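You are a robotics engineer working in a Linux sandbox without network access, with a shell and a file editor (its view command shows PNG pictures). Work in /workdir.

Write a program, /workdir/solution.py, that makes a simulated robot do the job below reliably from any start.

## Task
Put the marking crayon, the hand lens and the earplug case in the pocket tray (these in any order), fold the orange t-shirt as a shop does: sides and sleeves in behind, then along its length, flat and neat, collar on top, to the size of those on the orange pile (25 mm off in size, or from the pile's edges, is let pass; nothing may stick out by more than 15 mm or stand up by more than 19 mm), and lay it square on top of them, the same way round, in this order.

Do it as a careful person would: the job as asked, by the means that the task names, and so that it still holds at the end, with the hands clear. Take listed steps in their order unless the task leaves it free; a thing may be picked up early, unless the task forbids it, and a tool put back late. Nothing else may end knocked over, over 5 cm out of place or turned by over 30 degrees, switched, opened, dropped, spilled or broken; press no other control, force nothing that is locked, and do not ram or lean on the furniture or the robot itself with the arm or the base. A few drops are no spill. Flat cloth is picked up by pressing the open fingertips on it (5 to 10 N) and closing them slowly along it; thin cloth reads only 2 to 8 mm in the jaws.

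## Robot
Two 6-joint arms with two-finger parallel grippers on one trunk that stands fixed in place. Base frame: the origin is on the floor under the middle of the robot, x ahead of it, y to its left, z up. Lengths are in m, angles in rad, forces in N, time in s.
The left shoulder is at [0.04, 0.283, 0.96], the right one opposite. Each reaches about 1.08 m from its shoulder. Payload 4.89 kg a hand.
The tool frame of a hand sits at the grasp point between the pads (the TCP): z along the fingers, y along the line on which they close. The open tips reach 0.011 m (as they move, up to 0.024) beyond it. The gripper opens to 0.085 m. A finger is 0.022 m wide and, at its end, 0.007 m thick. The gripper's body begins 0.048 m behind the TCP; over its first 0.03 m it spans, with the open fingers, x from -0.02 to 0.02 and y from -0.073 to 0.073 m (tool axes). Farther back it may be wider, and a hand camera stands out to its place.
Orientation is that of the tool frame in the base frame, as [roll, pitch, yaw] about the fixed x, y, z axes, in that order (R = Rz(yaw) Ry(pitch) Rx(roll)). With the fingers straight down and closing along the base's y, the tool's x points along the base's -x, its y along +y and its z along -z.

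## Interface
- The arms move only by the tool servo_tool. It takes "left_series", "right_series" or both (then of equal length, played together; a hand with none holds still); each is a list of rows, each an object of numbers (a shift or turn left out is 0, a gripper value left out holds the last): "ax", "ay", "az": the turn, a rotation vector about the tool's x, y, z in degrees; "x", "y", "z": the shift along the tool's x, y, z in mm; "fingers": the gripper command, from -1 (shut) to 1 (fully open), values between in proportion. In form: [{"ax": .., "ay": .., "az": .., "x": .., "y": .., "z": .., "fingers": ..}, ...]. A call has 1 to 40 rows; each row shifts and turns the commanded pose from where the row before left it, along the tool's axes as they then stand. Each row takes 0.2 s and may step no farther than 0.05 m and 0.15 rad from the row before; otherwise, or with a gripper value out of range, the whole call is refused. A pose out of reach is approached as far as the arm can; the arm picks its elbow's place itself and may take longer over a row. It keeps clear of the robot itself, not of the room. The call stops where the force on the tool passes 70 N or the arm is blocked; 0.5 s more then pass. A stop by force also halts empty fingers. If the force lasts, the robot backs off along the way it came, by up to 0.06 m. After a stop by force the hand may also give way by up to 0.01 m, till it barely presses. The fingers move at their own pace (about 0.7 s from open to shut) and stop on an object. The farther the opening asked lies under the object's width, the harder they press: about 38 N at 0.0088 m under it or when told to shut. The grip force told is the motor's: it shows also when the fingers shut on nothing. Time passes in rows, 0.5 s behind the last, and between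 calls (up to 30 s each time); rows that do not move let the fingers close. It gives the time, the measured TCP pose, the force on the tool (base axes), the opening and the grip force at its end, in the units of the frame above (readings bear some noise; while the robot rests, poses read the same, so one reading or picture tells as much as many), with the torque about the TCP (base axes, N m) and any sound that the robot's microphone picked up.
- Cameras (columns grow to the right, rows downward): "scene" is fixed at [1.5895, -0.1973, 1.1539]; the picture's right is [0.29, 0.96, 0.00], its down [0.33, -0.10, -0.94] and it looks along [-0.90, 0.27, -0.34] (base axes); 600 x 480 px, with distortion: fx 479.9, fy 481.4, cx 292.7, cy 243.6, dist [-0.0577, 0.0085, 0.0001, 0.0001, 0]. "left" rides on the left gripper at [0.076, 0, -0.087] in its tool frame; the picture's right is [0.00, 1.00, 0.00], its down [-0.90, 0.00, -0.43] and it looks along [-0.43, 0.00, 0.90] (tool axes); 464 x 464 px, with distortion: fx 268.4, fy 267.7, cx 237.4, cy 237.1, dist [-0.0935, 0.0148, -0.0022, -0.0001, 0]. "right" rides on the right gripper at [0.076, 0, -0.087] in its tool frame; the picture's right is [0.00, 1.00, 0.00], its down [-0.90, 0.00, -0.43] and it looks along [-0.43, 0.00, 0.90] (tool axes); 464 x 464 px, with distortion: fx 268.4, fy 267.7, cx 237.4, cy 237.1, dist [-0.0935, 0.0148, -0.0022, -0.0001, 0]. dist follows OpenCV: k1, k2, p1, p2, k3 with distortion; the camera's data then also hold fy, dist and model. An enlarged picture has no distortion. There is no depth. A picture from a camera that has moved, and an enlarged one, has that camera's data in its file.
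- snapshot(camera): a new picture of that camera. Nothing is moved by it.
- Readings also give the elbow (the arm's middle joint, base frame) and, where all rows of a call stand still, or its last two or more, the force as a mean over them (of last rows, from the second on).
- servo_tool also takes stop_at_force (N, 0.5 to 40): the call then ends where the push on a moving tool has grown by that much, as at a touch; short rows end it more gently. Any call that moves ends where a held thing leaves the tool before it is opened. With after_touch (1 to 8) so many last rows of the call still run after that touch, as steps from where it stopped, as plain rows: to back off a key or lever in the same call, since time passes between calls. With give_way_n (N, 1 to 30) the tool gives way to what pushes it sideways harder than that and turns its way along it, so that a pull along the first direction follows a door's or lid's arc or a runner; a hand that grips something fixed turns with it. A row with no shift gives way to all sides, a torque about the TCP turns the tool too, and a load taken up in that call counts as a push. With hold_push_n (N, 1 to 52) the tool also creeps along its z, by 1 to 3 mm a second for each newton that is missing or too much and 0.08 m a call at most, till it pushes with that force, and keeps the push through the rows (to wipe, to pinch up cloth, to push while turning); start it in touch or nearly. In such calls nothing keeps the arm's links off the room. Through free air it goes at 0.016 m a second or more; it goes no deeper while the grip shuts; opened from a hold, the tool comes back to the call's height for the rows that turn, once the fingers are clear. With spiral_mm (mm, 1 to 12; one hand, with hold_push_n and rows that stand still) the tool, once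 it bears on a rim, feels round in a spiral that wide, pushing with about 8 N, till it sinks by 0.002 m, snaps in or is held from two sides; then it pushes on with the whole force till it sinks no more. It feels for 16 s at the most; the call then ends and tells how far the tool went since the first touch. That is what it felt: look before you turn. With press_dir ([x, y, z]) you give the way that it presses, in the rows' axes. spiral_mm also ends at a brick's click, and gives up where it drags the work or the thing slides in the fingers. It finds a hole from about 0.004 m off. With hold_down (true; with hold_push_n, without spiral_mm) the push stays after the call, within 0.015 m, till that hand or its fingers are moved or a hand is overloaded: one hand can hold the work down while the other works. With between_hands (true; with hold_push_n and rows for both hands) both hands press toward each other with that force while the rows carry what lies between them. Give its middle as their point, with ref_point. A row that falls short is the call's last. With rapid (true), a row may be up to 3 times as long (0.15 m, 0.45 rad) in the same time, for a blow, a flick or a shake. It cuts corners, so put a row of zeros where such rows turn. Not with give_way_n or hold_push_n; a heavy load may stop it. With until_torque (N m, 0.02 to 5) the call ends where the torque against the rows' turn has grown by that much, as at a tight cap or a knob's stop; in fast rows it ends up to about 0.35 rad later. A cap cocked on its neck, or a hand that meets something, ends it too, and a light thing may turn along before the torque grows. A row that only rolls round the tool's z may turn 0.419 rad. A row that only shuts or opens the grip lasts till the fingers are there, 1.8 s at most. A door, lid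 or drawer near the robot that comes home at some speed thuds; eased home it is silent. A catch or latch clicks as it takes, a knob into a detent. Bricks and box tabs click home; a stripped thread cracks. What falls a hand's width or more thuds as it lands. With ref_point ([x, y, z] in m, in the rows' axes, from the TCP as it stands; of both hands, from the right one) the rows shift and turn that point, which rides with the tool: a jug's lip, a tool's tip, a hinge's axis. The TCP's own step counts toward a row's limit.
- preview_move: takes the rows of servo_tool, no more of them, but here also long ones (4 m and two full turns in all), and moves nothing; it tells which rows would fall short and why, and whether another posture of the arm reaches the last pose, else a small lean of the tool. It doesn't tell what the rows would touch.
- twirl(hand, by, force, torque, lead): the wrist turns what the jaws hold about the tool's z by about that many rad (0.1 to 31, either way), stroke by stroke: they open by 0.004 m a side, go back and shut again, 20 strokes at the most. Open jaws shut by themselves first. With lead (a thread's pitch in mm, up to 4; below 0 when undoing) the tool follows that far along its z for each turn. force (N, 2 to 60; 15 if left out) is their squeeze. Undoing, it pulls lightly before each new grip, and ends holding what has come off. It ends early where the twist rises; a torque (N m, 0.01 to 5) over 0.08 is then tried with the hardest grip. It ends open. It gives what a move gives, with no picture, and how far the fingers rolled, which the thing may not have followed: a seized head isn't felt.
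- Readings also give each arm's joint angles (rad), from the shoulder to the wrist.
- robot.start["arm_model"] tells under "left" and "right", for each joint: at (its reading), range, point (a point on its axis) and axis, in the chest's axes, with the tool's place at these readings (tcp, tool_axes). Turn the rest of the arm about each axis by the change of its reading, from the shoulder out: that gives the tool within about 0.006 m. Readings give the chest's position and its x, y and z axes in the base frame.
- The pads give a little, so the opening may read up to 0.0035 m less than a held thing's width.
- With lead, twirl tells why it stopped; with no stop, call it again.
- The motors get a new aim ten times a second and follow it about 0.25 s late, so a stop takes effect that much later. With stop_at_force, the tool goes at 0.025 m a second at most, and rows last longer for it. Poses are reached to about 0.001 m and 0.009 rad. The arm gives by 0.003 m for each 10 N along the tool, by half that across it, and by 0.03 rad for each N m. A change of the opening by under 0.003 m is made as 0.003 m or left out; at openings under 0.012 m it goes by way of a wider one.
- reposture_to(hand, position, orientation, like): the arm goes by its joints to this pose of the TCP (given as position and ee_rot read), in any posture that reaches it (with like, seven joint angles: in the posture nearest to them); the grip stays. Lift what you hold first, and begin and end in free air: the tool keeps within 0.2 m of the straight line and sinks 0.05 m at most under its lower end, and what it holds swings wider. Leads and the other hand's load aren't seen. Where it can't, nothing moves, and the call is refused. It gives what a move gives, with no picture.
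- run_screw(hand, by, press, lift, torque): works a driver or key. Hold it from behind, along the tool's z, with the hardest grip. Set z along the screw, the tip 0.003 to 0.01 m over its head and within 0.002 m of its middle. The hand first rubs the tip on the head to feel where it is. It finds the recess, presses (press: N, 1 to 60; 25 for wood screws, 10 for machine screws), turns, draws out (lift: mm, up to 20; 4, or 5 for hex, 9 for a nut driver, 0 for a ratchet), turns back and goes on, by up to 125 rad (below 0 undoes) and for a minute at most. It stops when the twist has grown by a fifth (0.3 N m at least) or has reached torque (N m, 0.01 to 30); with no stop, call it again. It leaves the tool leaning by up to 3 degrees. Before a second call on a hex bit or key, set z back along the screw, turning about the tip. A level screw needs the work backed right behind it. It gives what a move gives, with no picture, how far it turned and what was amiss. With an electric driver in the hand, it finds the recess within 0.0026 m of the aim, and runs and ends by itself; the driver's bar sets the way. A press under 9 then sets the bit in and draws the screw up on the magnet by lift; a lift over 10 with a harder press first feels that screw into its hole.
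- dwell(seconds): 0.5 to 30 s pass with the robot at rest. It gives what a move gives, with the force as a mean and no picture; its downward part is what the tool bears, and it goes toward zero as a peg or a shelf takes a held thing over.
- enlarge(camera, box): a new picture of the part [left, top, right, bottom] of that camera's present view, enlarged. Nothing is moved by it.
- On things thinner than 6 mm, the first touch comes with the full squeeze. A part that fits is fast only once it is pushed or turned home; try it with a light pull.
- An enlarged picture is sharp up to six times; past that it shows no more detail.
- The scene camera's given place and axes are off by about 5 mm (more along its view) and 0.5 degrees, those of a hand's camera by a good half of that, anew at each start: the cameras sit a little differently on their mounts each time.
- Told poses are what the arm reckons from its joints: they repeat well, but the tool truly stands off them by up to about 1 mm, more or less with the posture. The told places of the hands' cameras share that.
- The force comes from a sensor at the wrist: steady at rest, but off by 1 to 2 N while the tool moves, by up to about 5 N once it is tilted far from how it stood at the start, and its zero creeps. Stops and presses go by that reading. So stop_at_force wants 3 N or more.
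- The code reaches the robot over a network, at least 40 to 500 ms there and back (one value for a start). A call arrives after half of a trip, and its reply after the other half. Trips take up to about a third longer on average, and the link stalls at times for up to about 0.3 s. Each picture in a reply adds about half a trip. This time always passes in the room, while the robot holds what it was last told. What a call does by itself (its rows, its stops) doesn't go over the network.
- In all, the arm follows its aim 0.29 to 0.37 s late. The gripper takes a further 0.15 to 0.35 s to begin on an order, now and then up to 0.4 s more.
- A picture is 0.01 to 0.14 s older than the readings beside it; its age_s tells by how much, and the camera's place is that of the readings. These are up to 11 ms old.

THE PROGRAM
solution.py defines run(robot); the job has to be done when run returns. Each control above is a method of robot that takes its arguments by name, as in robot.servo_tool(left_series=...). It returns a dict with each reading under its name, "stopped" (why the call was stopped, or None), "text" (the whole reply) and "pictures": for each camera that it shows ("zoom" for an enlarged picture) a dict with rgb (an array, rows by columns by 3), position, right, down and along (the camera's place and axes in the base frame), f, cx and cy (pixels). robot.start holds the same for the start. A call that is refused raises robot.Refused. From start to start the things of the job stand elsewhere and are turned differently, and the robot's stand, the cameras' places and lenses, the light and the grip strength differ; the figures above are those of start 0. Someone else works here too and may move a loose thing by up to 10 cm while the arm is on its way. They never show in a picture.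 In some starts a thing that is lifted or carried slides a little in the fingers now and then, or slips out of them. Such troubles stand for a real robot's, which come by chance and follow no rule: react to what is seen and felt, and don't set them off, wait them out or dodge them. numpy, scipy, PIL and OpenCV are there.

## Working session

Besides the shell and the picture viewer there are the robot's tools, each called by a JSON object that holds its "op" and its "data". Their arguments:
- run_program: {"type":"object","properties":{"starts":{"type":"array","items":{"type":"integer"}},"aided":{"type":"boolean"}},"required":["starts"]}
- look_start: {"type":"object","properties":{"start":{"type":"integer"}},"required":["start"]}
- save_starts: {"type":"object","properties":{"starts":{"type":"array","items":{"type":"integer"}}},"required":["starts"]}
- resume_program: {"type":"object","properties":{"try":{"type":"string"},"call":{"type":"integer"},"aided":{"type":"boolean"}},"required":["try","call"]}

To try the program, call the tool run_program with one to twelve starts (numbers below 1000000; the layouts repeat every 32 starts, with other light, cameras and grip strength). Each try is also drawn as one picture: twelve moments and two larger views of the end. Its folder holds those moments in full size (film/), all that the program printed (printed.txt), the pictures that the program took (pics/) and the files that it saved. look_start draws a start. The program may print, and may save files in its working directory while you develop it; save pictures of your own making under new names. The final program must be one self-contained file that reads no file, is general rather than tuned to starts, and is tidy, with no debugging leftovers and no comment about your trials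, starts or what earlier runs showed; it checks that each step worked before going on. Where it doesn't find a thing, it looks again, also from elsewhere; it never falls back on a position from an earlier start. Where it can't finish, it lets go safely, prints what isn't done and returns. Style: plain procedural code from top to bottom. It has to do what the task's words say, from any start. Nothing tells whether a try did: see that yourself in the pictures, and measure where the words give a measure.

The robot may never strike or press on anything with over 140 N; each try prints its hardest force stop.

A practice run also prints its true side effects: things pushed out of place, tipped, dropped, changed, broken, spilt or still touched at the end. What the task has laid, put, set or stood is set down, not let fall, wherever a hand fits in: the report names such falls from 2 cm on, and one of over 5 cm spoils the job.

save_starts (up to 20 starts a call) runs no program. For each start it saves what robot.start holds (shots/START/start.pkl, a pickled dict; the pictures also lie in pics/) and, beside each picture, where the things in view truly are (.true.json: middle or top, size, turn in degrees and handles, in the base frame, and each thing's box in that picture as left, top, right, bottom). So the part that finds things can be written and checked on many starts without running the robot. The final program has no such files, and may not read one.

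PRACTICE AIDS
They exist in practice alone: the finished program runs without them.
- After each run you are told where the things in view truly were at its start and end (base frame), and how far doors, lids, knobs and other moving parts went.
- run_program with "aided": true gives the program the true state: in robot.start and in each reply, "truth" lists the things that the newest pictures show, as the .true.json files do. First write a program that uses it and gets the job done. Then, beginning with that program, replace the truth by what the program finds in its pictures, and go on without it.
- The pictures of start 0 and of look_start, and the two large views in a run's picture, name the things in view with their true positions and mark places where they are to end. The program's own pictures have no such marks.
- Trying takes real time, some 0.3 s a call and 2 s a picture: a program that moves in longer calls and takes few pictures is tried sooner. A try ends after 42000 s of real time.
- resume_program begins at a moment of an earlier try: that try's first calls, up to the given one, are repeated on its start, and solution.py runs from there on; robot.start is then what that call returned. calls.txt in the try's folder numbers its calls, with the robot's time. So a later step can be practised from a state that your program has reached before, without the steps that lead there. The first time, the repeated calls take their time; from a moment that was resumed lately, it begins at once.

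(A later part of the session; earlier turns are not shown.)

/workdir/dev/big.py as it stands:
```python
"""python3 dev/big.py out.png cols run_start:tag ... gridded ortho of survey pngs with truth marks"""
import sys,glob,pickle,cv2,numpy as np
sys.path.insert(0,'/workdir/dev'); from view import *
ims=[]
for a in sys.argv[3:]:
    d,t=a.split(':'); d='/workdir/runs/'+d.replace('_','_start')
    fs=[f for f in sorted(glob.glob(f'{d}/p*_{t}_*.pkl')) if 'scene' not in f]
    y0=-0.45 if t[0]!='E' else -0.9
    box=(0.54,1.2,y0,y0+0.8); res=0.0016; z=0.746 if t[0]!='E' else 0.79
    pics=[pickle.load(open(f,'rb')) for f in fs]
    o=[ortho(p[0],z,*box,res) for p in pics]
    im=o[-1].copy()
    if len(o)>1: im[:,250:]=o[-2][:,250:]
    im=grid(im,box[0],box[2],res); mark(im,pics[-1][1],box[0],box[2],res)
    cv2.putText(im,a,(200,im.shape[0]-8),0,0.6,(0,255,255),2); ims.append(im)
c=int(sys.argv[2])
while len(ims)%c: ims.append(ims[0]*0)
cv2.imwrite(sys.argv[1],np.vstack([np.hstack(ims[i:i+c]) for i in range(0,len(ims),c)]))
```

View /workdir/start0/pics/000_scene.png

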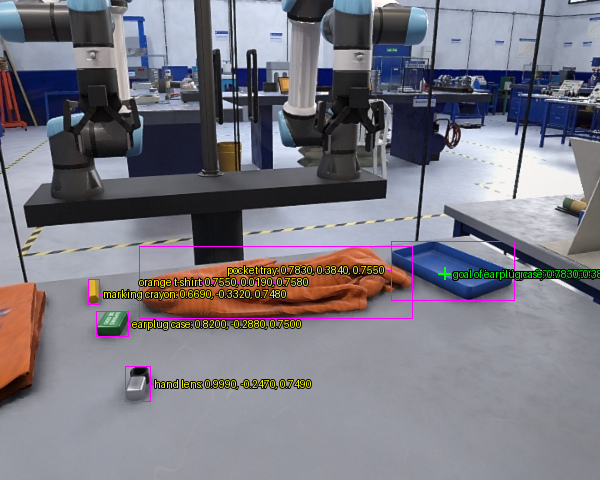

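```bash
cd /workdir && python3 dev/sheet.py 013 tmp/s1.png H,Ahang,A,B,C,D 384,419,454,549,622,668 200 && python3 dev/big.py tmp/s2.png 3 013_384:H 013_384:A 013_668:A 013_668:B 013_668:C 013_668:D; cat runs/013_start668/log.txt | cut -c1-260 | tail -60
```

```text
[1244|257.7] laid [  1.036   0.194   0.777 -96.405  22.069  -2.478] [ 0.985 -0.345  0.776 84.191  3.996 -0.118]
[1495|264.8] A l [0.499 0.6   1.078] F[-0.5, -0.1, 0.0] g85.2/0 | r [ 0.698 -0.127  1.221] F[0.3, 1.0, 0.6] g84.8/0 [[1.034, 0.211, 0.745], [0.62, 0.164, 0.748], [0.602, -0.363, 0.655], [1.001, -0.114, 0.77]] [0.852, -0.299, 0.742] 0.779
[1495|264.8] hem 92.694 0.139 -0.722
[1495|264.8] pinch [[0.715, 0.155], [0.741, -0.383]] [[0.72, 0.16, 0.77, -87.31, 0.0, -0.0], [0.74, -0.38, 0.77, 92.69, 0.0, -0.0]]
[1582|272.1] down l [0.716 0.155 0.765] F[-1.7, 0.5, 11.9] g40.4/1 | r [ 0.741 -0.382  0.767] F[0.7, 1.1, 4.4] g40.0/0
[1759|275.0] shut l [0.717 0.155 0.766] F[0.6, -1.1, 13.5] g3.6/20 | r [ 0.741 -0.383  0.768] F[1.8, 1.7, 6.5] g3.6/20
[1878|277.1] held l [0.716 0.155 0.782] F[-0.7, -0.1, 0.0] g2.4/20 | r [ 0.741 -0.382  0.788] F[0.7, 0.9, -0.1] g4.0/7
[1988|279.4] again l [0.716 0.155 0.782] F[-0.5, 0.2, -0.2] g2.4/20 | r [ 0.74  -0.383  0.788] F[0.9, 0.4, 0.5] g3.6/18
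[2242|284.7] taut 0.543 0.85
[2328|286.8] taut 0.548 0.7
[2360|287.8] taut 0.553 0.95
[2396|288.9] taut 0.558 1.35
[2426|289.9] taut 0.563 1.45
[2466|291.0] Bhang l [0.509 0.213 1.243] F[-0.5, -1.4, -0.3] g2.4/19 | r [ 0.511 -0.354  1.243] F[0.6, 2.0, 0.2] g3.6/18 [[0.492, 0.158, 0.837], [0.503, 0.206, 1.136], [0.446, -0.315, 1.04], [0.557, -0.313, 0.731]] [0.478, -0.348, 1.077] 1.232
[2686|297.2] laid [  1.058   0.218   0.771 -89.722  27.707  -1.713] [ 1.062 -0.354  0.774 90.073 22.033 -1.323]
[2872|304.0] B l [0.499 0.6   1.079] F[-0.1, -0.4, -0.1] g85.2/0 | r [ 0.698 -0.125  1.218] F[0.5, 0.8, 0.2] g84.8/0 [[0.705, 0.167, 0.742], [1.0, 0.206, 0.744], [0.899, -0.322, 0.753], [0.609, -0.299, 0.74]] [0.949, -0.334, 0.746] 0.787
[2872|304.0] second 0.0 1.086 0.676 [0.097 0.13 ]
[2872|304.0] pinch [[0.691, 0.144], [0.658, -0.312]] [[0.69, 0.14, 0.77, -90.0, 0.0, -0.0], [0.66, -0.31, 0.77, 90.0, -0.0, -0.0]]
[3000|313.0] down l [0.691 0.143 0.764] F[-1.8, 0.5, 12.1] g36.8/2 | r [ 0.659 -0.312  0.766] F[0.0, 0.5, 6.7] g36.8/0
[3286|318.8] shut l [0.692 0.143 0.766] F[-0.8, -0.2, 14.0] g3.2/8 | r [ 0.659 -0.312  0.768] F[0.8, 0.3, 9.2] g3.6/7
[3417|321.5] held l [0.69  0.143 0.78 ] F[-0.2, 0.1, 0.1] g3.2/20 | r [ 0.659 -0.312  0.785] F[0.2, 0.7, 0.8] g2.8/20
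[3727|327.6] Claid l [0.745 0.144 0.78 ] F[-0.4, -0.2, 0.3] g3.2/19 | r [ 0.778 -0.312  0.779] F[0.2, 0.8, 2.0] g2.8/20 [[0.745, 0.171, 0.761], [0.851, 0.197, 0.744], [0.751, -0.328, 0.749], [0.758, -0.297, 0.768]] [0.801, -0.341, 0.746] 0.792
[3965|333.7] C l [0.497 0.6   1.078] F[0.0, 0.3, 0.0] g85.2/0 | r [ 0.7   -0.126  1.221] F[0.4, 0.9, 0.7] g85.2/0 [[0.748, 0.173, 0.752], [0.851, 0.197, 0.744], [0.749, -0.329, 0.748], [0.737, -0.297, 0.766]] [0.801, -0.341, 0.746] 0.787
[3965|333.7] sides [[6, 4, 2, 0, 0, 2, 0, 0, 2, 2, 2, 2, 0, 0, 0, 0, 0, 0, 0, 0, 0, 0, 0, 0, 0, -2, -2, -2], [-11, -7, -3, -3, -3, -1, -1, -1, 1, 1, 3, 3, 3, 5, 5, 5, 7, 9, 9, 9, 7, 1, -1, -3, -5, -5, -3, -5]]
[3965|333.7] strip {'centre': array([ 0.79550124, -0.09603896]), 'heading': np.float64(90.02002068478443), 'length': np.float64(0.6239796951471394), 'width': np.float64(0.2930101154914425), 'stray': np.float64(0.010915088601260559), 'points': 0}
[3965|333.7] pinch [[0.916, 0.198], [0.675, 0.174]] [[0.92, 0.2, 0.77, 0.02, 0.0, 0.0], [0.67, 0.17, 0.77, 0.02, 30.0, 0.01]]
[4129|342.7] down l [0.916 0.197 0.762] F[-0.9, -0.1, 6.1] g56.0/2 | r [0.67  0.174 0.765] F[0.0, 1.5, 2.0] g55.2/0
[4564|348.6] shut l [0.916 0.197 0.766] F[-1.0, -1.2, 13.1] g4.0/20 | r [0.67  0.174 0.768] F[0.0, 0.0, 7.7] g4.8/4
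[4728|351.3] held l [0.916 0.197 0.78 ] F[-0.1, -0.4, -0.1] g4.0/20 | r [0.67  0.174 0.787] F[0.3, 1.1, 0.2] g4.8/4
[5072|358.2] again l [0.916 0.197 0.78 ] F[-0.2, -0.4, -0.1] g4.0/20 | r [0.67  0.174 0.787] F[0.8, 1.3, 0.3] g4.8/5
[5386|365.1] again l [0.916 0.197 0.78 ] F[-0.2, -0.3, -0.3] g4.0/20 | r [0.67  0.174 0.787] F[0.6, 1.0, 0.3] g4.8/5
[5587|372.0] again l [0.916 0.197 0.78 ] F[0.0, -0.2, -0.1] g4.0/20 | r [0.67  0.174 0.787] F[0.4, 1.2, 0.0] g4.8/4
[5719|376.1] Dlift l [0.913 0.366 1.115] F[-0.2, -0.8, 0.5] g4.0/20 | r [0.663 0.335 1.116] F[1.2, 1.0, 0.2] g4.8/4 [[0.74, 0.346, 1.091], [0.854, 0.368, 1.099], [0.749, 0.078, 0.748], [0.736, 0.111, 0.765]] [0.8, 0.065, 0.746] 1.113
[5833|379.8] collar -0.331 None [0.795 0.186] 0.169
[5932|382.5] Dlaid l [0.914 0.016 0.791] F[-0.8, -0.4, 0.6] g4.0/20 | r [ 0.666 -0.018  0.793] F[0.6, 1.7, 1.1] g4.8/5 [[0.722, -0.036, 0.766], [0.854, 0.013, 0.773], [0.749, 0.078, 0.746], [0.735, 0.109, 0.76]] [0.8, 0.065, 0.745] 0.809
[6019|389.6] D l [0.498 0.597 1.084] F[-0.2, 0.1, 0.3] g84.8/0 | r [0.658 0.051 1.22 ] F[0.0, 1.1, 0.1] g85.2/0 [[0.732, -0.037, 0.744], [0.853, -0.041, 0.742], [0.749, 0.078, 0.746], [0.735, 0.109, 0.76]] [0.8, 0.065, 0.746] 0.81
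[6019|389.6] sides [[2, 6, 3, -3, -4, -6, -5, -5, -2, 0, 2, 3, 4], [-2, 4, 4, 3, 0, -2, 7, 7, 3, 0, -3, -1, -1]]
[6019|389.6] packet {'centre': array([0.7945225 , 0.11086327]), 'heading': np.float64(88.56879738694413), 'length': np.float64(0.32834600658165947), 'width': np.float64(0.30420488216509556), 'stray': np.float64(0.006998440277645512), 'points': 0}
[6055|403.8] drawn l [0.5   0.6   1.079] F[-0.2, 0.0, 0.3] g84.8/0 | r [ 0.772 -0.248  0.786] F[-0.3, -5.0, 10.0] g86.4/1
[6064|405.8] pile {'centre': array([ 0.77373981, -0.2696514 ]), 'length': 0.3571538696289063, 'width': 0.2790255126953125, 'heading': 3.6329505443573}
[6087|413.8] drawn l [0.5   0.6   1.081] F[-0.3, 0.1, 0.3] g84.8/0 | r [ 0.77  -0.248  0.786] F[0.7, -3.2, 7.4] g86.0/1
[6095|415.8] pile {'centre': array([ 0.77042224, -0.24893529]), 'length': 0.358818115234375, 'width': 0.2790220947265625, 'heading': 3.7861123085021973}
[6095|415.8] pinch [[0.665, -0.026], [0.917, -0.018]] [[0.66, -0.03, 0.78, -1.43, 29.99, -0.75], [0.91, -0.02, 0.78, -1.43, 8.0, -0.2]]
[6141|422.7] down l [ 0.66  -0.026  0.777] F[-0.8, -0.3, 0.2] g54.8/0 | r [ 0.917 -0.018  0.773] F[0.3, 1.2, 1.3] g55.2/0
[6304|428.6] shut l [ 0.66  -0.026  0.777] F[-0.9, -0.2, 0.3] g0.0/16 | r [ 0.917 -0.018  0.773] F[0.4, 1.1, 1.8] g3.6/7
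[6346|430.7] held l [ 0.66  -0.026  0.799] F[-0.9, -0.1, 0.0] g0.0/16 | r [ 0.917 -0.018  0.795] F[0.0, 1.3, 0.4] g3.2/20
[6421|437.6] E l [0.499 0.6   1.08 ] F[0.2, -0.4, 0.2] g84.8/0 | r [ 0.64  -0.246  1.221] F[0.2, 1.4, 0.7] g85.2/0 [[0.732, -0.039, 0.744], [0.852, -0.042, 0.742], [0.749, 0.078, 0.746], [0.735, 0.109, 0.76]] [0.8, 0.065, 0.746] 0.81
[6421|437.6] push [ 0.033 -0.491] [array([ 7.41461739e-01, -6.42109262e-02,  7.58974976e-01, -8.39909945e+01,
        2.51243466e+00, -2.38681309e+01]), array([  0.83013868,  -0.58821754,   0.75897498, -83.99099445,
         2.51243466, -23.86813089])]
[6465|451.9] pushed l [0.498 0.6   1.08 ] F[-0.3, -0.2, 0.1] g84.8/0 | r [ 0.832 -0.583  0.771] F[-2.3, 13.3, 25.9] g88.0/1
[6479|456.1] pile {'centre': array([ 0.86107452, -0.69897998]), 'length': 0.3565037536621094, 'width': 0.3076287536621094, 'heading': 6.892422676086426}
[6479|456.1] push [-0.01  -0.034] [array([  0.87827054,  -0.49501468,   0.75897498, -83.99099445,
         2.51243466, -23.86813089]), array([  0.87740903,  -0.56885936,   0.75897498, -83.99099445,
         2.51243466, -23.86813089])]
[6501|464.1] pushed l [0.5  0.6  1.08] F[0.2, 0.1, 0.1] g84.8/0 | r [ 0.877 -0.568  0.762] F[-0.6, 4.0, 6.1] g85.6/1
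[6513|468.5] pile {'centre': array([ 0.85990039, -0.74142554]), 'length': 0.3563236694335937, 'width': 0.30810104370117186, 'heading': 6.263489723205566}
[6520|470.0] F l [0.5  0.6  1.08] F[0.1, 0.1, 0.4] g84.8/0 | r [ 0.729 -0.741  1.221] F[0.0, 1.0, 0.8] g85.2/0 [[0.732, -0.039, 0.744], [0.852, -0.042, 0.742], [0.749, 0.078, 0.746], [0.735, 0.109, 0.76]] [0.8, 0.065, 0.746] 0.81
[6608|479.8] tray drawn l [0.904 0.196 0.776] F[-0.3, -0.1, -0.2] g0.0/16 | r [ 0.73  -0.741  1.22 ] F[0.1, 1.5, 1.6] g85.2/0
[6628|484.3] tray {'centre': array([0.89136444, 0.24340594]), 'length': 0.22416053771972655, 'width': 0.1410363006591797, 'heading': 13.706960678100586}
```

View /workdir/tmp/s1.png

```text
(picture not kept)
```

```bash
cd /workdir && ls runs/010_start0 | head -40; sed -n 1,110p src/x1.py
```

```text
A.png
B.png
C.png
D.png
E.png
calls.txt
film
film.png
log.txt
p001_c1hang_scene.pkl
p002_c1laid_scene.pkl
p003_A_left.pkl
p004_A_right.pkl
p005_A_scene.pkl
p006_c2hang_scene.pkl
p007_c2mid_scene.pkl
p008_c2laid_scene.pkl
p009_B_left.pkl
p010_B_right.pkl
p011_B_scene.pkl
p012_c3top_scene.pkl
p013_c3laid_scene.pkl
p014_C_left.pkl
p015_C_right.pkl
p016_C_scene.pkl
p017_c4hang_scene.pkl
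p018_c4mid_scene.pkl
p019_c4laid_scene.pkl
p020_D_left.pkl
p021_D_right.pkl
p022_D_scene.pkl
p023_c5mid_scene.pkl
p024_c5laid_scene.pkl
p025_E_right.pkl
p026_E_scene.pkl
pics
printed.txt
solution.py


def tips_at(hand, xy, height, yaw, lean=(0.0, 0.0), gap=0.0, toward=None):
    """The pose that puts the fingertips at this height over a spot, leaning further only as reach demands."""
    if toward is None:
        toward = heading(np.asarray(xy) - [0.06, 0.29 * SIDE[hand]])
    first = None
    for extra in range(0, 46):
        pose = make_pose(xy, TABLE + height, yaw, np.asarray(lean) + extra * unit(toward))
        axes = axes_of(pose)
        pose[:3] -= tip_length(gap) * axes[:, 2]
        pose[2] += 0.011 * abs(axes[2, 0]) + (gap / 2 + 0.007) * abs(axes[2, 1])
        if reachable(hand, pose):
            return pose
        if extra == 30: first = pose
    log("UNREACHABLE", hand, xy, height)
    return first


def square_to_jaws(hand, xy, yaw):
    outward = np.asarray(xy) - [0.06, 0.29 * SIDE[hand]]
    return yaw if unit(yaw) @ outward > 0 else yaw + 180


def pinch(spots, yaws, gap=0.04, press=7, thick=0.005):
    poses = {h: tips_at(h, spots[h], thick + 0.003, yaws[h], gap=gap, toward=square_to_jaws(h, spots[h], yaws[h])) for h in spots}
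    travel({h: at_height(p, p[2] + 0.04) for h, p in poses.items()}, {h: gap for h in poses})
    move({h: [p] for h, p in poses.items()}, 0.025)
    if press:
        play({h: [where(h)] * 3 for h in poses}, hold_push_n=press)
    log("down", st())
    if gap > 0.05:
        play({h: [where(h)] for h in poses}, {h: 0 for h in poses}, hold_push_n=press)
    else:
        set_gaps({h: 0 for h in poses})
    log("shut", st())
    up = {h: [at_height(where(h), where(h)[2] + d) for d in (0.008, 0.018, 0.019, 0.02, 0.021, 0.022)] for h in poses}
    play(up, {h: [0, 0, 0.0034, 0.0034, 0, 0] for h in poses})
    log("held", st())


def let_go(outward, wipe=0.02):
    hands = list(outward)
    play({h: [at_height(where(h), where(h)[2] + d) for d in (0.0005, 0.001, 0.0015, 0.002)] for h in hands}, {h: 0.03 for h in hands})
    move({h: [where(h) + np.r_[wipe * outward[h], 0.012, 0, 0, 0], where(h) + np.r_[wipe * outward[h], 0.06, 0, 0, 0]] for h in hands}, 0.03)


def survey(tag, yc=-0.05):
    travel({h: make_pose((0.66, yc + 0.2 * SIDE[h]), 1.22, 0, (12, 0)) for h in HANDS}, {h: FULL_GAP for h in HANDS})
    state["tag"] = tag
    views = [top_view(picture(h), TABLE + 0.006) for h in HANDS]
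    left = views[0]["seen"] & ((views[0]["y"] > yc) | ~views[1]["seen"])
    view = {k: np.where(left[..., None] if k == "rgb" else left, views[0][k], views[1][k]) if k != "res" else views[0][k] for k in views[0]}
    mask = coloured(view, "orange") & ~covers(view, state["pile"], 0.03) & (view["x"] < 1.2)
    shirt = blobs(view, opened(view, closed(view, mask, 0.008), 0.008), 0.0)[0]
    cv2.imwrite(tag + ".png", np.clip(view["rgb"][..., ::-1] * 170, 0, 255).astype(np.uint8))
    film(tag)
    points = points_of(view, shirt)
    log("rect", rectangle(points))
    return points


def edge_line(points, outward, low, high):
    """Heading of the outward normal and offset along it of the outline's edge between two places along it."""
    local = turned(points, -outward)
    places = np.arange(low, high, 0.01)
    far = np.array([local[np.abs(local[:, 1] - p) < 0.005, 0].max(initial=-9) for p in places])
    places, far = places[far > -9], far[far > -9]
    slope, offset = stats.theilslopes(far, places, method="joint")[:2]
    return outward - np.degrees(np.arctan(slope)), offset / np.hypot(1, slope)


def ends_of(points, normal, offset, inset):
    """The two spots on a line that lie just inside the outline, in the order of the line's left-hand way."""
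    local = turned(points, -normal)
    along = local[np.abs(local[:, 0] - offset) < 0.008, 1]
    return [turned([offset, along.min() + inset], normal), turned([offset, along.max() - inset], normal)]


def run(robot):
    from scipy import stats as _s; globals()["stats"] = _s
    state.update(robot=robot, reply=robot.start, t0=time.time())
    state["aim"] = {h: measured(h) for h in HANDS}
    v = int(os.getcwd().split("start")[-1]) // 32
    V = [dict(fling=i % 2, gap=(0.04, 0.04, 0.06)[i % 3], press=(7, 10, 7)[i % 3], low=(i // 2) % 2, air=i < 8, cyaw=(0, 90)[(i // 2) % 2], ch=(0.07, 0.13)[(i // 4) % 2]) for i in range(12)][v]
    log(v, V)
    state["pile"] = pile = dict(centre=np.array([0.846, -0.548]), length=0.372, width=0.286, heading=5.0)
    # clear items
    for k, (xy, yaw) in enumerate([((0.669, -0.332), 5), ((0.82, -0.288), -13), ((0.999, -0.247), -11)]):
        p = tips_at("right", xy, 0.004, yaw, gap=0.03, toward=yaw)
        travel({"right": at_height(p, 0.81)}, {"right": 0.06}); move({"right": [p]}); set_gaps({"right": 0.01})
        q = tips_at("right", (0.61, -0.52 - 0.09 * k), 0.005, 0, gap=0.03)
        move({"right": [at_height(p, 0.86), at_height(q, 0.86), q]}, 0.11, rapid=True); set_gaps({"right": 0.06})
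    # cycle 1
    Y = dict(left=-90, right=90)
    poses = dict(left=make_pose((0.803, 0.255), 0.7655, -90), right=make_pose((0.715, -0.14), 0.782, 90))
    travel({h: at_height(p, 0.85) for h, p in poses.items()}, {h: 0.04 for h in poses})
    for t in (state["robot"].snapshot(camera="right").get("truth") or []):
        if t["name"].startswith("folded") and "centre" in t:
            pile.update(centre=np.array(t["centre"][:2]), heading=wrap(t["yaw"] + 90, 180)); log(pile)
    move({h: [p] for h, p in poses.items()}, 0.025)
    set_gaps({h: 0 for h in poses})
    play({h: [at_height(where(h), where(h)[2] + d) for d in (0.008, 0.018, 0.019, 0.02, 0.021, 0.022)] for h in poses}, {h: [0, 0, 0.0034, 0.0034, 0, 0] for h in poses})
    log("held", st())
    ys = dict(left=0.245, right=-0.28)
    move({h: [at_height(poses[h], 0.92), make_pose((0.62, ys[h]), 1.26, Y[h]), make_pose((0.44, ys[h]), 1.2, Y[h])] for h in HANDS})
    film("c1hang")
    move({h: [make_pose((0.45, ys[h]), 0.86, Y[h]), make_pose((0.6, ys[h]), 0.81, Y[h]), tips_at(h, (0.85, ys[h]), 0.025, Y[h], toward=0), tips_at(h, (1.0, ys[h]), 0.008, Y[h], toward=0)] for h in HANDS})
    film("c1laid")
    let_go({h: unit(0) for h in HANDS}, 0.005)
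```

View /workdir/tmp/s2.png

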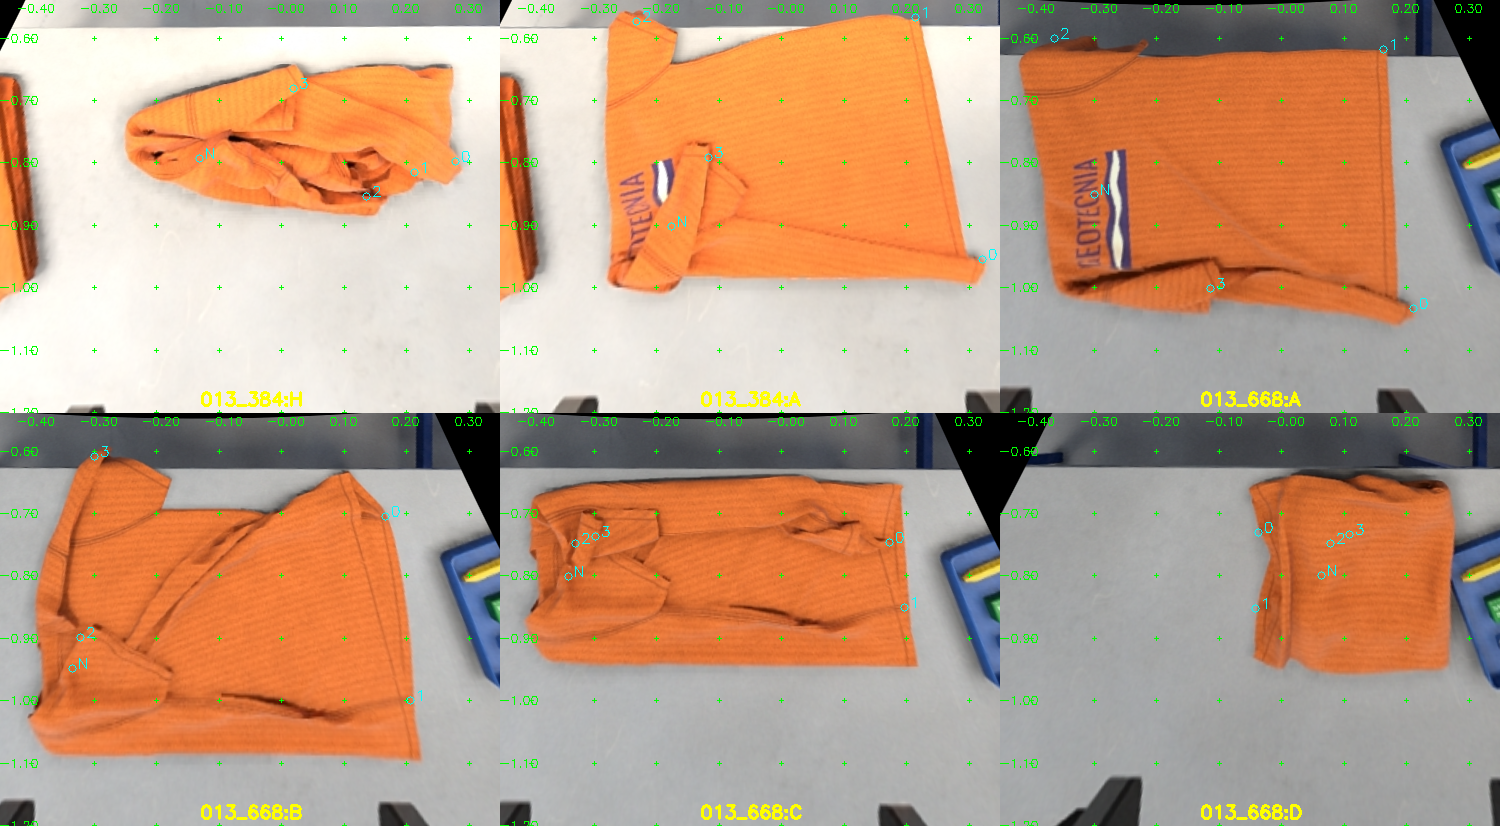

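```bash
cd /workdir && python3 dev/big.py tmp/s2.png 4 010_0:A 010_32:A 010_64:A 010_96:A 010_128:A 010_160:A 010_224:A 010_288:A && python3 - <<'E'
import cv2
a=cv2.imread('/workdir/tmp/s2.png'); cv2.imwrite('/workdir/tmp/s2.png',cv2.resize(a,None,fx=0.8,fy=0.8,interpolation=cv2.INTER_AREA))
E
cat dev/view.py; for s in 0 32 64 96 128 160 224 288; do grep -h -m1 held runs/010_start$s/log.txt | cut -c1-170; done
```

```text
import sys; sys.path.insert(0,'/workdir/dev')
from lib0 import *
def grid(im,x0,y0,res,step=0.1):
    im=im[:,:,::-1].copy()
    for x in np.arange(np.ceil(x0/step)*step,x0+im.shape[0]*res,step):
        r=int(round((x-x0)/res)); cv2.line(im,(0,r),(8,r),(0,255,0),1); cv2.putText(im,'%.2f'%x,(10,r+4),0,0.4,(0,255,0),1)
        for y in np.arange(np.ceil(y0/step)*step,y0+im.shape[1]*res,step):
            cv2.drawMarker(im,(int(round((y-y0)/res)),r),(0,255,0),cv2.MARKER_CROSS,5,1)
    for y in np.arange(np.ceil(y0/step)*step,y0+im.shape[1]*res,step):
        c=int(round((y-y0)/res)); cv2.putText(im,'%.2f'%y,(c-15,12),0,0.4,(0,255,0),1)
    return im
def mark(im,truth,x0,y0,res):
    for t in truth or []:
        if t['name']=='orange t-shirt':
            for k,p in enumerate(t['own_corners']+[t['neck']]):
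                c=(int((p[1]-y0)/res),int((p[0]-x0)/res)); cv2.circle(im,c,4,(255,255,0),1); cv2.putText(im,'0123N'[k],(c[0]+5,c[1]),0,0.5,(255,255,0),1)
def top(f,z=0.745,box=(0.5,1.3,-0.8,0.7),res=0.0015):
    pic,truth=pickle.load(open(f,'rb'))
    im=grid(ortho(pic,z,*box,res),box[0],box[2],res); mark(im,truth,box[0],box[2],res)
    return im
[528|40.3] held l [0.803 0.255 0.788] F[0.2, 0.0, -1.3] g4.5/38 | r [ 0.715 -0.141  0.804] F[-0.3, -0.8, -0.3] g5.9/16
[552|42.9] held l [0.803 0.255 0.788] F[-0.1, -0.4, 0.0] g4.7/29 | r [ 0.715 -0.14   0.804] F[0.0, 0.2, -0.5] g7.7/18
[328|38.7] held l [0.803 0.255 0.787] F[-0.9, 0.3, -0.1] g4.7/44 | r [ 0.715 -0.14   0.804] F[-0.2, 0.1, 0.2] g6.5/27
[321|40.5] held l [0.803 0.254 0.788] F[-0.1, -0.3, 0.0] g4.8/21 | r [ 0.716 -0.14   0.803] F[-0.1, 0.5, -0.7] g7.6/21
[549|46.2] held l [0.803 0.255 0.787] F[-0.1, 1.0, 0.2] g4.8/28 | r [ 0.714 -0.14   0.804] F[0.3, 0.0, -1.1] g7.5/19
[495|39.6] held l [0.802 0.254 0.787] F[0.2, -0.2, -0.4] g4.9/36 | r [ 0.715 -0.14   0.803] F[0.3, 0.3, -0.6] g5.5/37
[563|46.8] held l [0.804 0.255 0.787] F[0.6, -0.2, -0.4] g4.8/32 | r [ 0.715 -0.14   0.803] F[0.7, -0.2, -1.0] g6.7/20
[562|45.1] held l [0.803 0.255 0.787] F[-0.2, 0.2, 0.0] g4.3/38 | r [ 0.715 -0.141  0.804] F[0.1, 0.2, -0.6] g5.1/38
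```

View /workdir/tmp/s2.png

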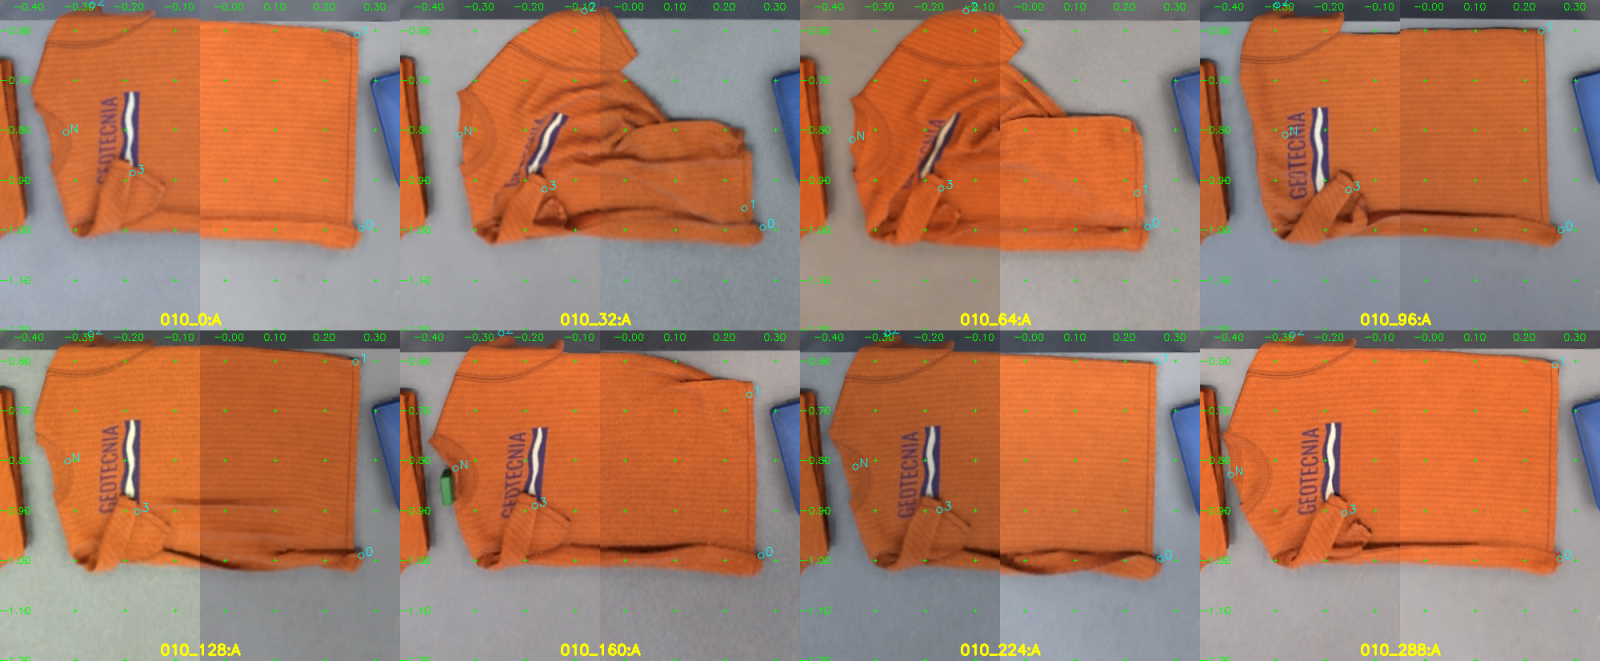

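```bash
cd /workdir && python3 - <<'E'
import pickle,cv2,numpy as np
ims=[]
for f in ['p040_A_scene','p043_B_scene','p046_C_scene','p047_Dlift_scene','p049_Dlaid_scene','p051_D_scene']:
    pic,tr=pickle.load(open(f'runs/013_start668/{f}.pkl','rb'))
    q=np.array([0.8,-0.05,0.8])-pic['position']; z=q@pic['along']
    u,v=pic['cx']+pic['f']*(q@pic['right'])/z,pic['cy']+pic['f']*(q@pic['down'])/z
    a=cv2.getRectSubPix(np.ascontiguousarray(pic['rgb'][:,:,::-1]),(330,220),(float(u),float(v)))
    ims.append(cv2.resize(a,None,fx=2.4,fy=2.4,interpolation=cv2.INTER_CUBIC))
    if 'D_' in f:
        for t in tr: print(t)
cv2.imwrite('tmp/s1.png',np.vstack([np.hstack(ims[i:i+2]) for i in (0,2,4)]))
E
```

```text
{'name': 'marking crayon', 'centre': [0.787, 0.326, 0.752], 'size': [0.019, 0.09, 0.016], 'yaw': 23.0, 'tilt': 0, 'foot_top_z': [0.744, 0.76]}
{'name': 'pocket tray', 'top': [0.843, 0.354, 0.744], 'size': [0.134, 0.214], 'yaw': -69.0}
{'name': 'hand lens', 'centre': [0.899, 0.369, 0.753], 'size': [0.025, 0.055, 0.018], 'yaw': -162.0, 'tilt': 0, 'foot_top_z': [0.744, 0.762]}
{'name': 'earplug case', 'centre': [0.842, 0.352, 0.754], 'size': [0.055, 0.038, 0.02], 'yaw': 111.0, 'tilt': 0, 'foot_top_z': [0.744, 0.764]}
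{'name': 'orange t-shirt', 'centre': [0.778, 0.124, 0.758], 'corners': [[0.662, -0.055, 0.746], [0.933, -0.045, 0.742], [0.941, 0.266, 0.741], [0.647, 0.248, 0.766]], 'top_z': 0.81, 'own_corners': [[0.732, -0.037, 0.744], [0.853, -0.041, 0.742], [0.749, 0.078, 0.746], [0.735, 0.109, 0.76]], 'lies_open': 0.27, 'neck': [0.8, 0.065, 0.746]}
{'name': 'blue depth block', 'centre': [0.66, 0.8, 0.763], 'size': [0.024, 0.036, 0.046], 'yaw': -180.0, 'tilt': 0, 'foot_top_z': [0.74, 0.786]}
{'name': 'core piece', 'centre': [0.552, 0.875, 0.764], 'size': [0.101, 0.035, 0.035], 'yaw': -180.0, 'tilt': 0, 'foot_top_z': [0.746, 0.781]}
```

View /workdir/tmp/s1.png

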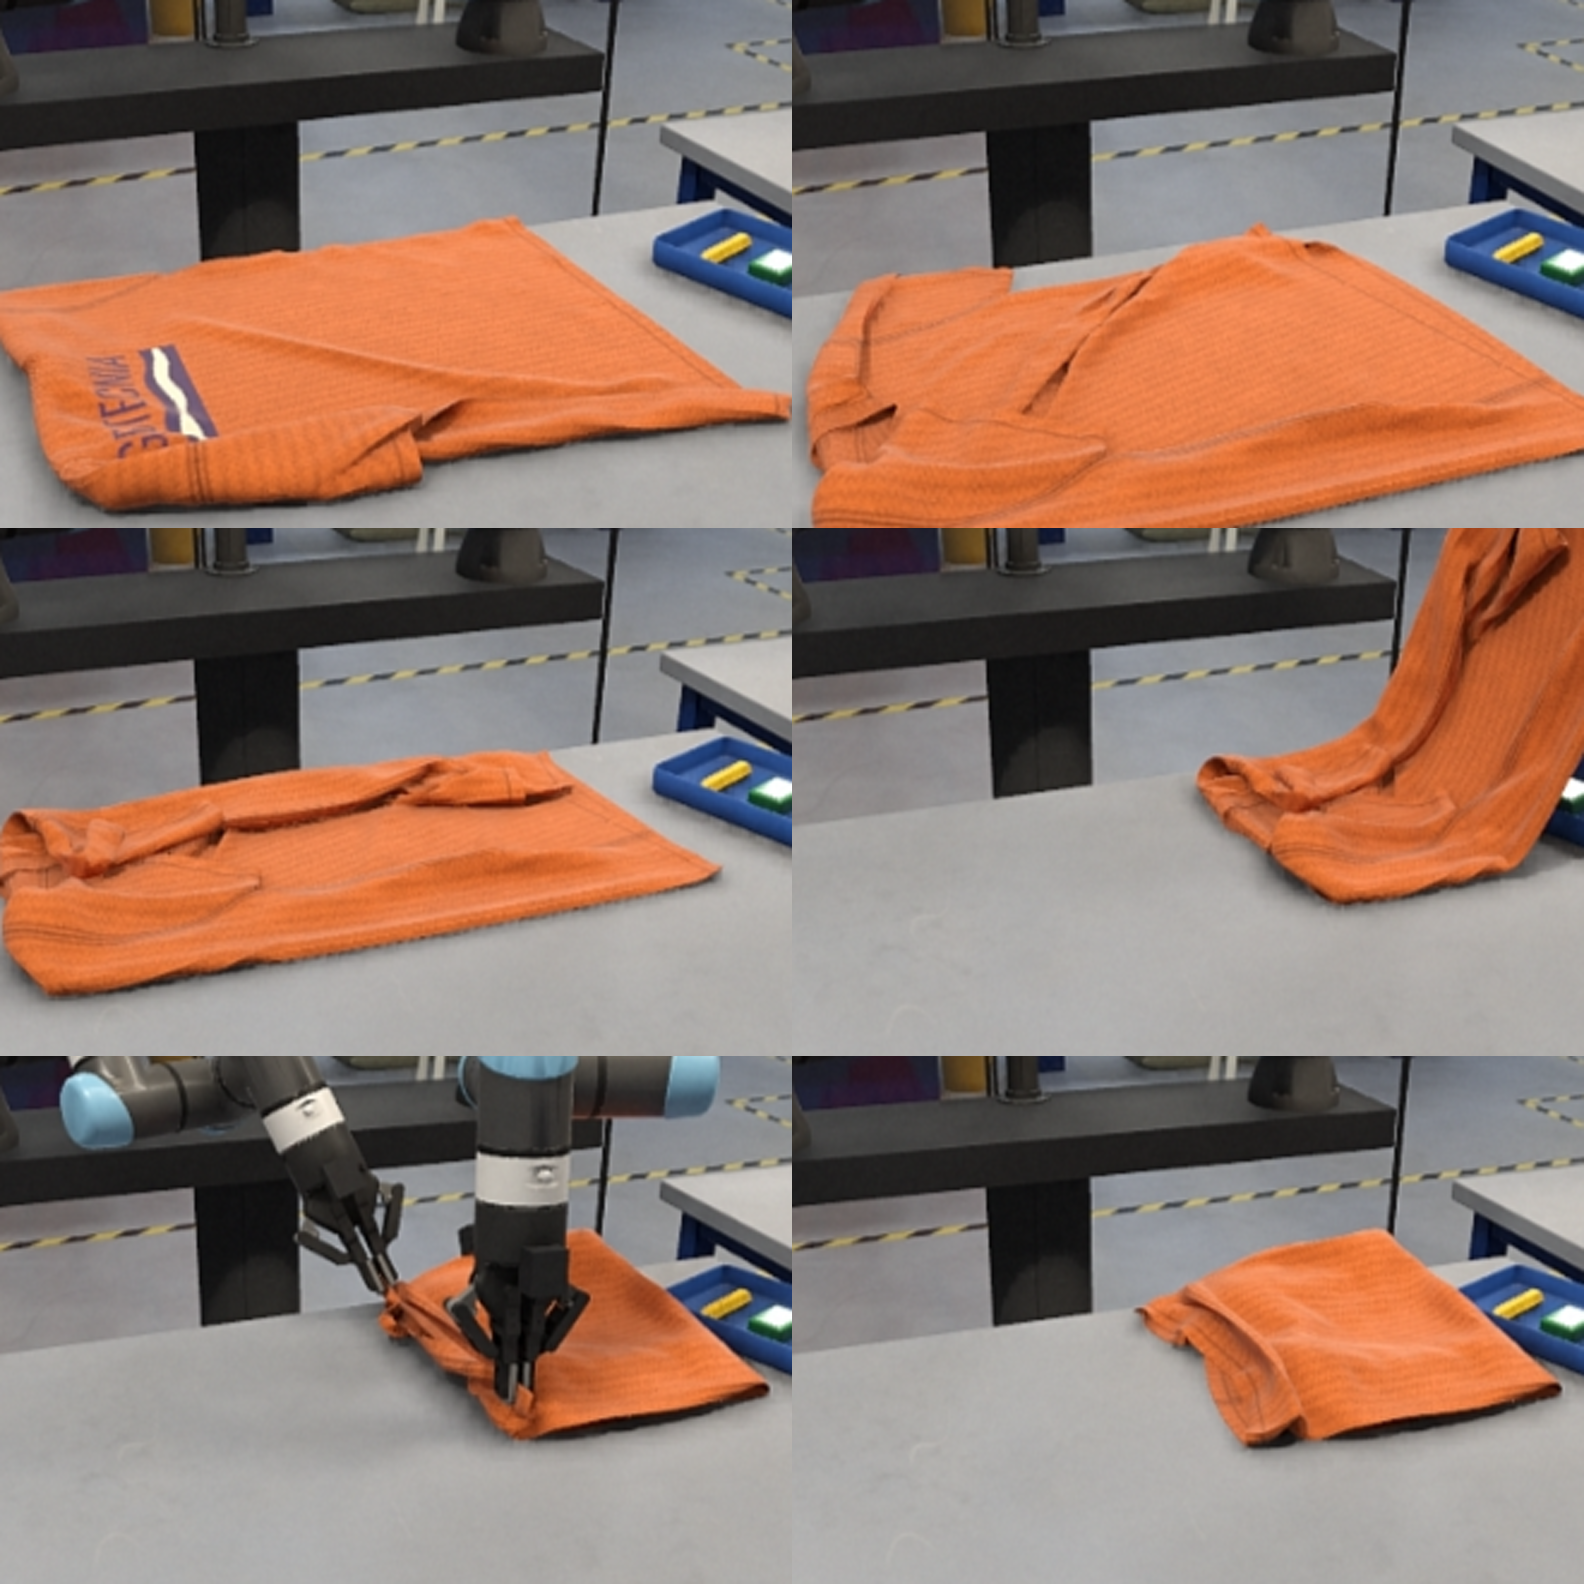

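```bash
cd /workdir && python3 dev/sheet.py 013 tmp/s1.png B,C 384,419,454,622,694,765 330 4; for s in 384 419 454 481 520 549 593 622 668 694 723 765; do echo $s $(grep -E '\] (A|B|C|D) l ' runs/013_start$s/log.txt | awk '{print $2,$NF}' | tr '\n' ' ') $(grep -h '\] second' runs/013_start$s/log.txt | cut -d']' -f2-) $(head -1 runs/013_start$s/log.txt | cut -d']' -f2| cut -c1-80); done
```

```text
384 A 0.786 B 0.781 C 0.797 second 0.337 1.048 0.686 [0.049 0.14 ] 0 {'d': 0.025, 'h': 0.018, 'adir': 90, 'far': 0.44, 'wipe': 0.02, 'egap': 0.055
419 A 0.791 B 0.778 C 0.791 second 0.0 1.024 0.646 [0.065 0.118] 1 {'d': 0.045, 'h': 0.018, 'adir': 90, 'far': 0.42, 'wipe': 0.02, 'egap': 0.07,
454 A 0.787 B 0.786 C 0.786 second 2.291 1.1 0.765 [0.022 0.133] 2 {'d': 0.065, 'h': 0.018, 'adir': 90, 'far': 0.44, 'wipe': 0.045, 'egap': 0.05
481 A 0.783 B 0.779 C 0.785 second 0.603 1.023 0.644 [0.065 0.115] 3 {'d': 0.025, 'h': 0.008, 'adir': 90, 'far': 0.42, 'wipe': 0.045, 'egap': 0.07
520 A 0.784 B 0.791 C 0.792 second 0.0 1.04 0.664 [0.063 0.132] 4 {'d': 0.045, 'h': 0.008, 'adir': 90, 'far': 0.44, 'wipe': 0.02, 'egap': 0.055
549 A 0.801 B 0.776 C 0.791 second 1.809 1.02 0.701 [0.006 0.114] 5 {'d': 0.065, 'h': 0.008, 'adir': 90, 'far': 0.42, 'wipe': 0.02, 'egap': 0.07,
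593 A 0.785 B 0.778 C 0.787 second -1.637 1.107 0.751 [0.043 0.145] 6 {'d': 0.025, 'h': 0.018, 'adir': 84, 'far': 0.44, 'wipe': 0.045, 'egap': 0.05
622 A 0.791 B 0.777 C 0.792 second 0.347 1.019 0.634 [0.073 0.112] 7 {'d': 0.045, 'h': 0.018, 'adir': 84, 'far': 0.42, 'wipe': 0.045, 'egap': 0.07
668 A 0.779 B 0.787 C 0.787 D 0.81 second 0.0 1.086 0.676 [0.097 0.13 ] 8 {'d': 0.065, 'h': 0.018, 'adir': 84, 'far': 0.44, 'wipe': 0.02, 'egap': 0.055
694 A 0.786 B 0.778 C 0.795 second 0.0 1.032 0.664 [0.055 0.118] 9 {'d': 0.025, 'h': 0.008, 'adir': 84, 'far': 0.42, 'wipe': 0.02, 'egap': 0.07,
723 A 0.79 B 0.779 C 0.784 second 3.053 1.058 0.687 [0.058 0.157] 10 {'d': 0.045, 'h': 0.008, 'adir': 84, 'far': 0.44, 'wipe': 0.045, 'egap': 0.0
765 A 0.781 B 0.782 C 0.782 second -0.79 1.024 0.639 [0.073 0.118] 11 {'d': 0.065, 'h': 0.008, 'adir': 84, 'far': 0.42, 'wipe': 0.045, 'egap': 0.0
```

View /workdir/tmp/s1.png

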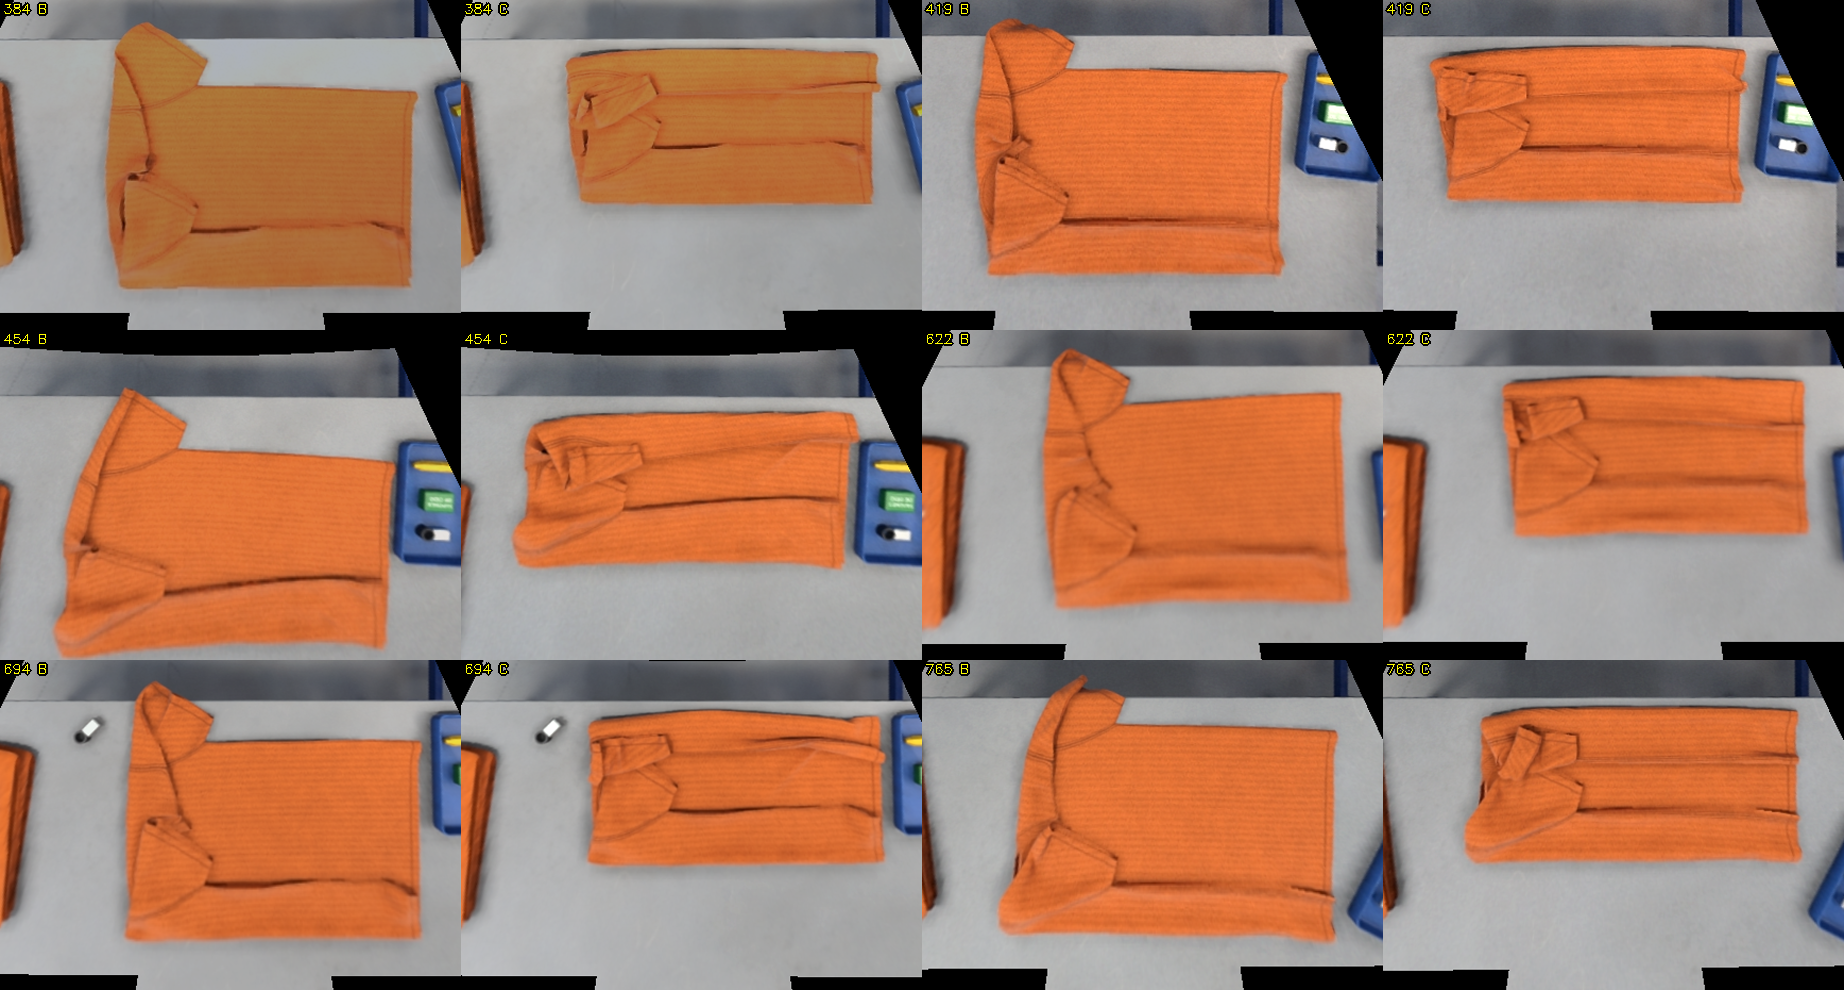

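```bash
cd /workdir && python3 - <<'E'
import pickle,glob,json
seen=set()
for f in sorted(glob.glob('runs/013_start*/p002__right.pkl'))+sorted(glob.glob('runs/013_start668/p05*.pkl')):
    pic,tr=pickle.load(open(f,'rb'))
    for t in tr or []:
        if any(k in t['name'] for k in ('fold','pile','goal')):
            print(f[5:], t)
E
grep -h -i -E 'pile|fold' shots/0/pics/*.true.json | head; cat runs/013_start668/printed.txt | tail -20
```

```text
(no output)
```

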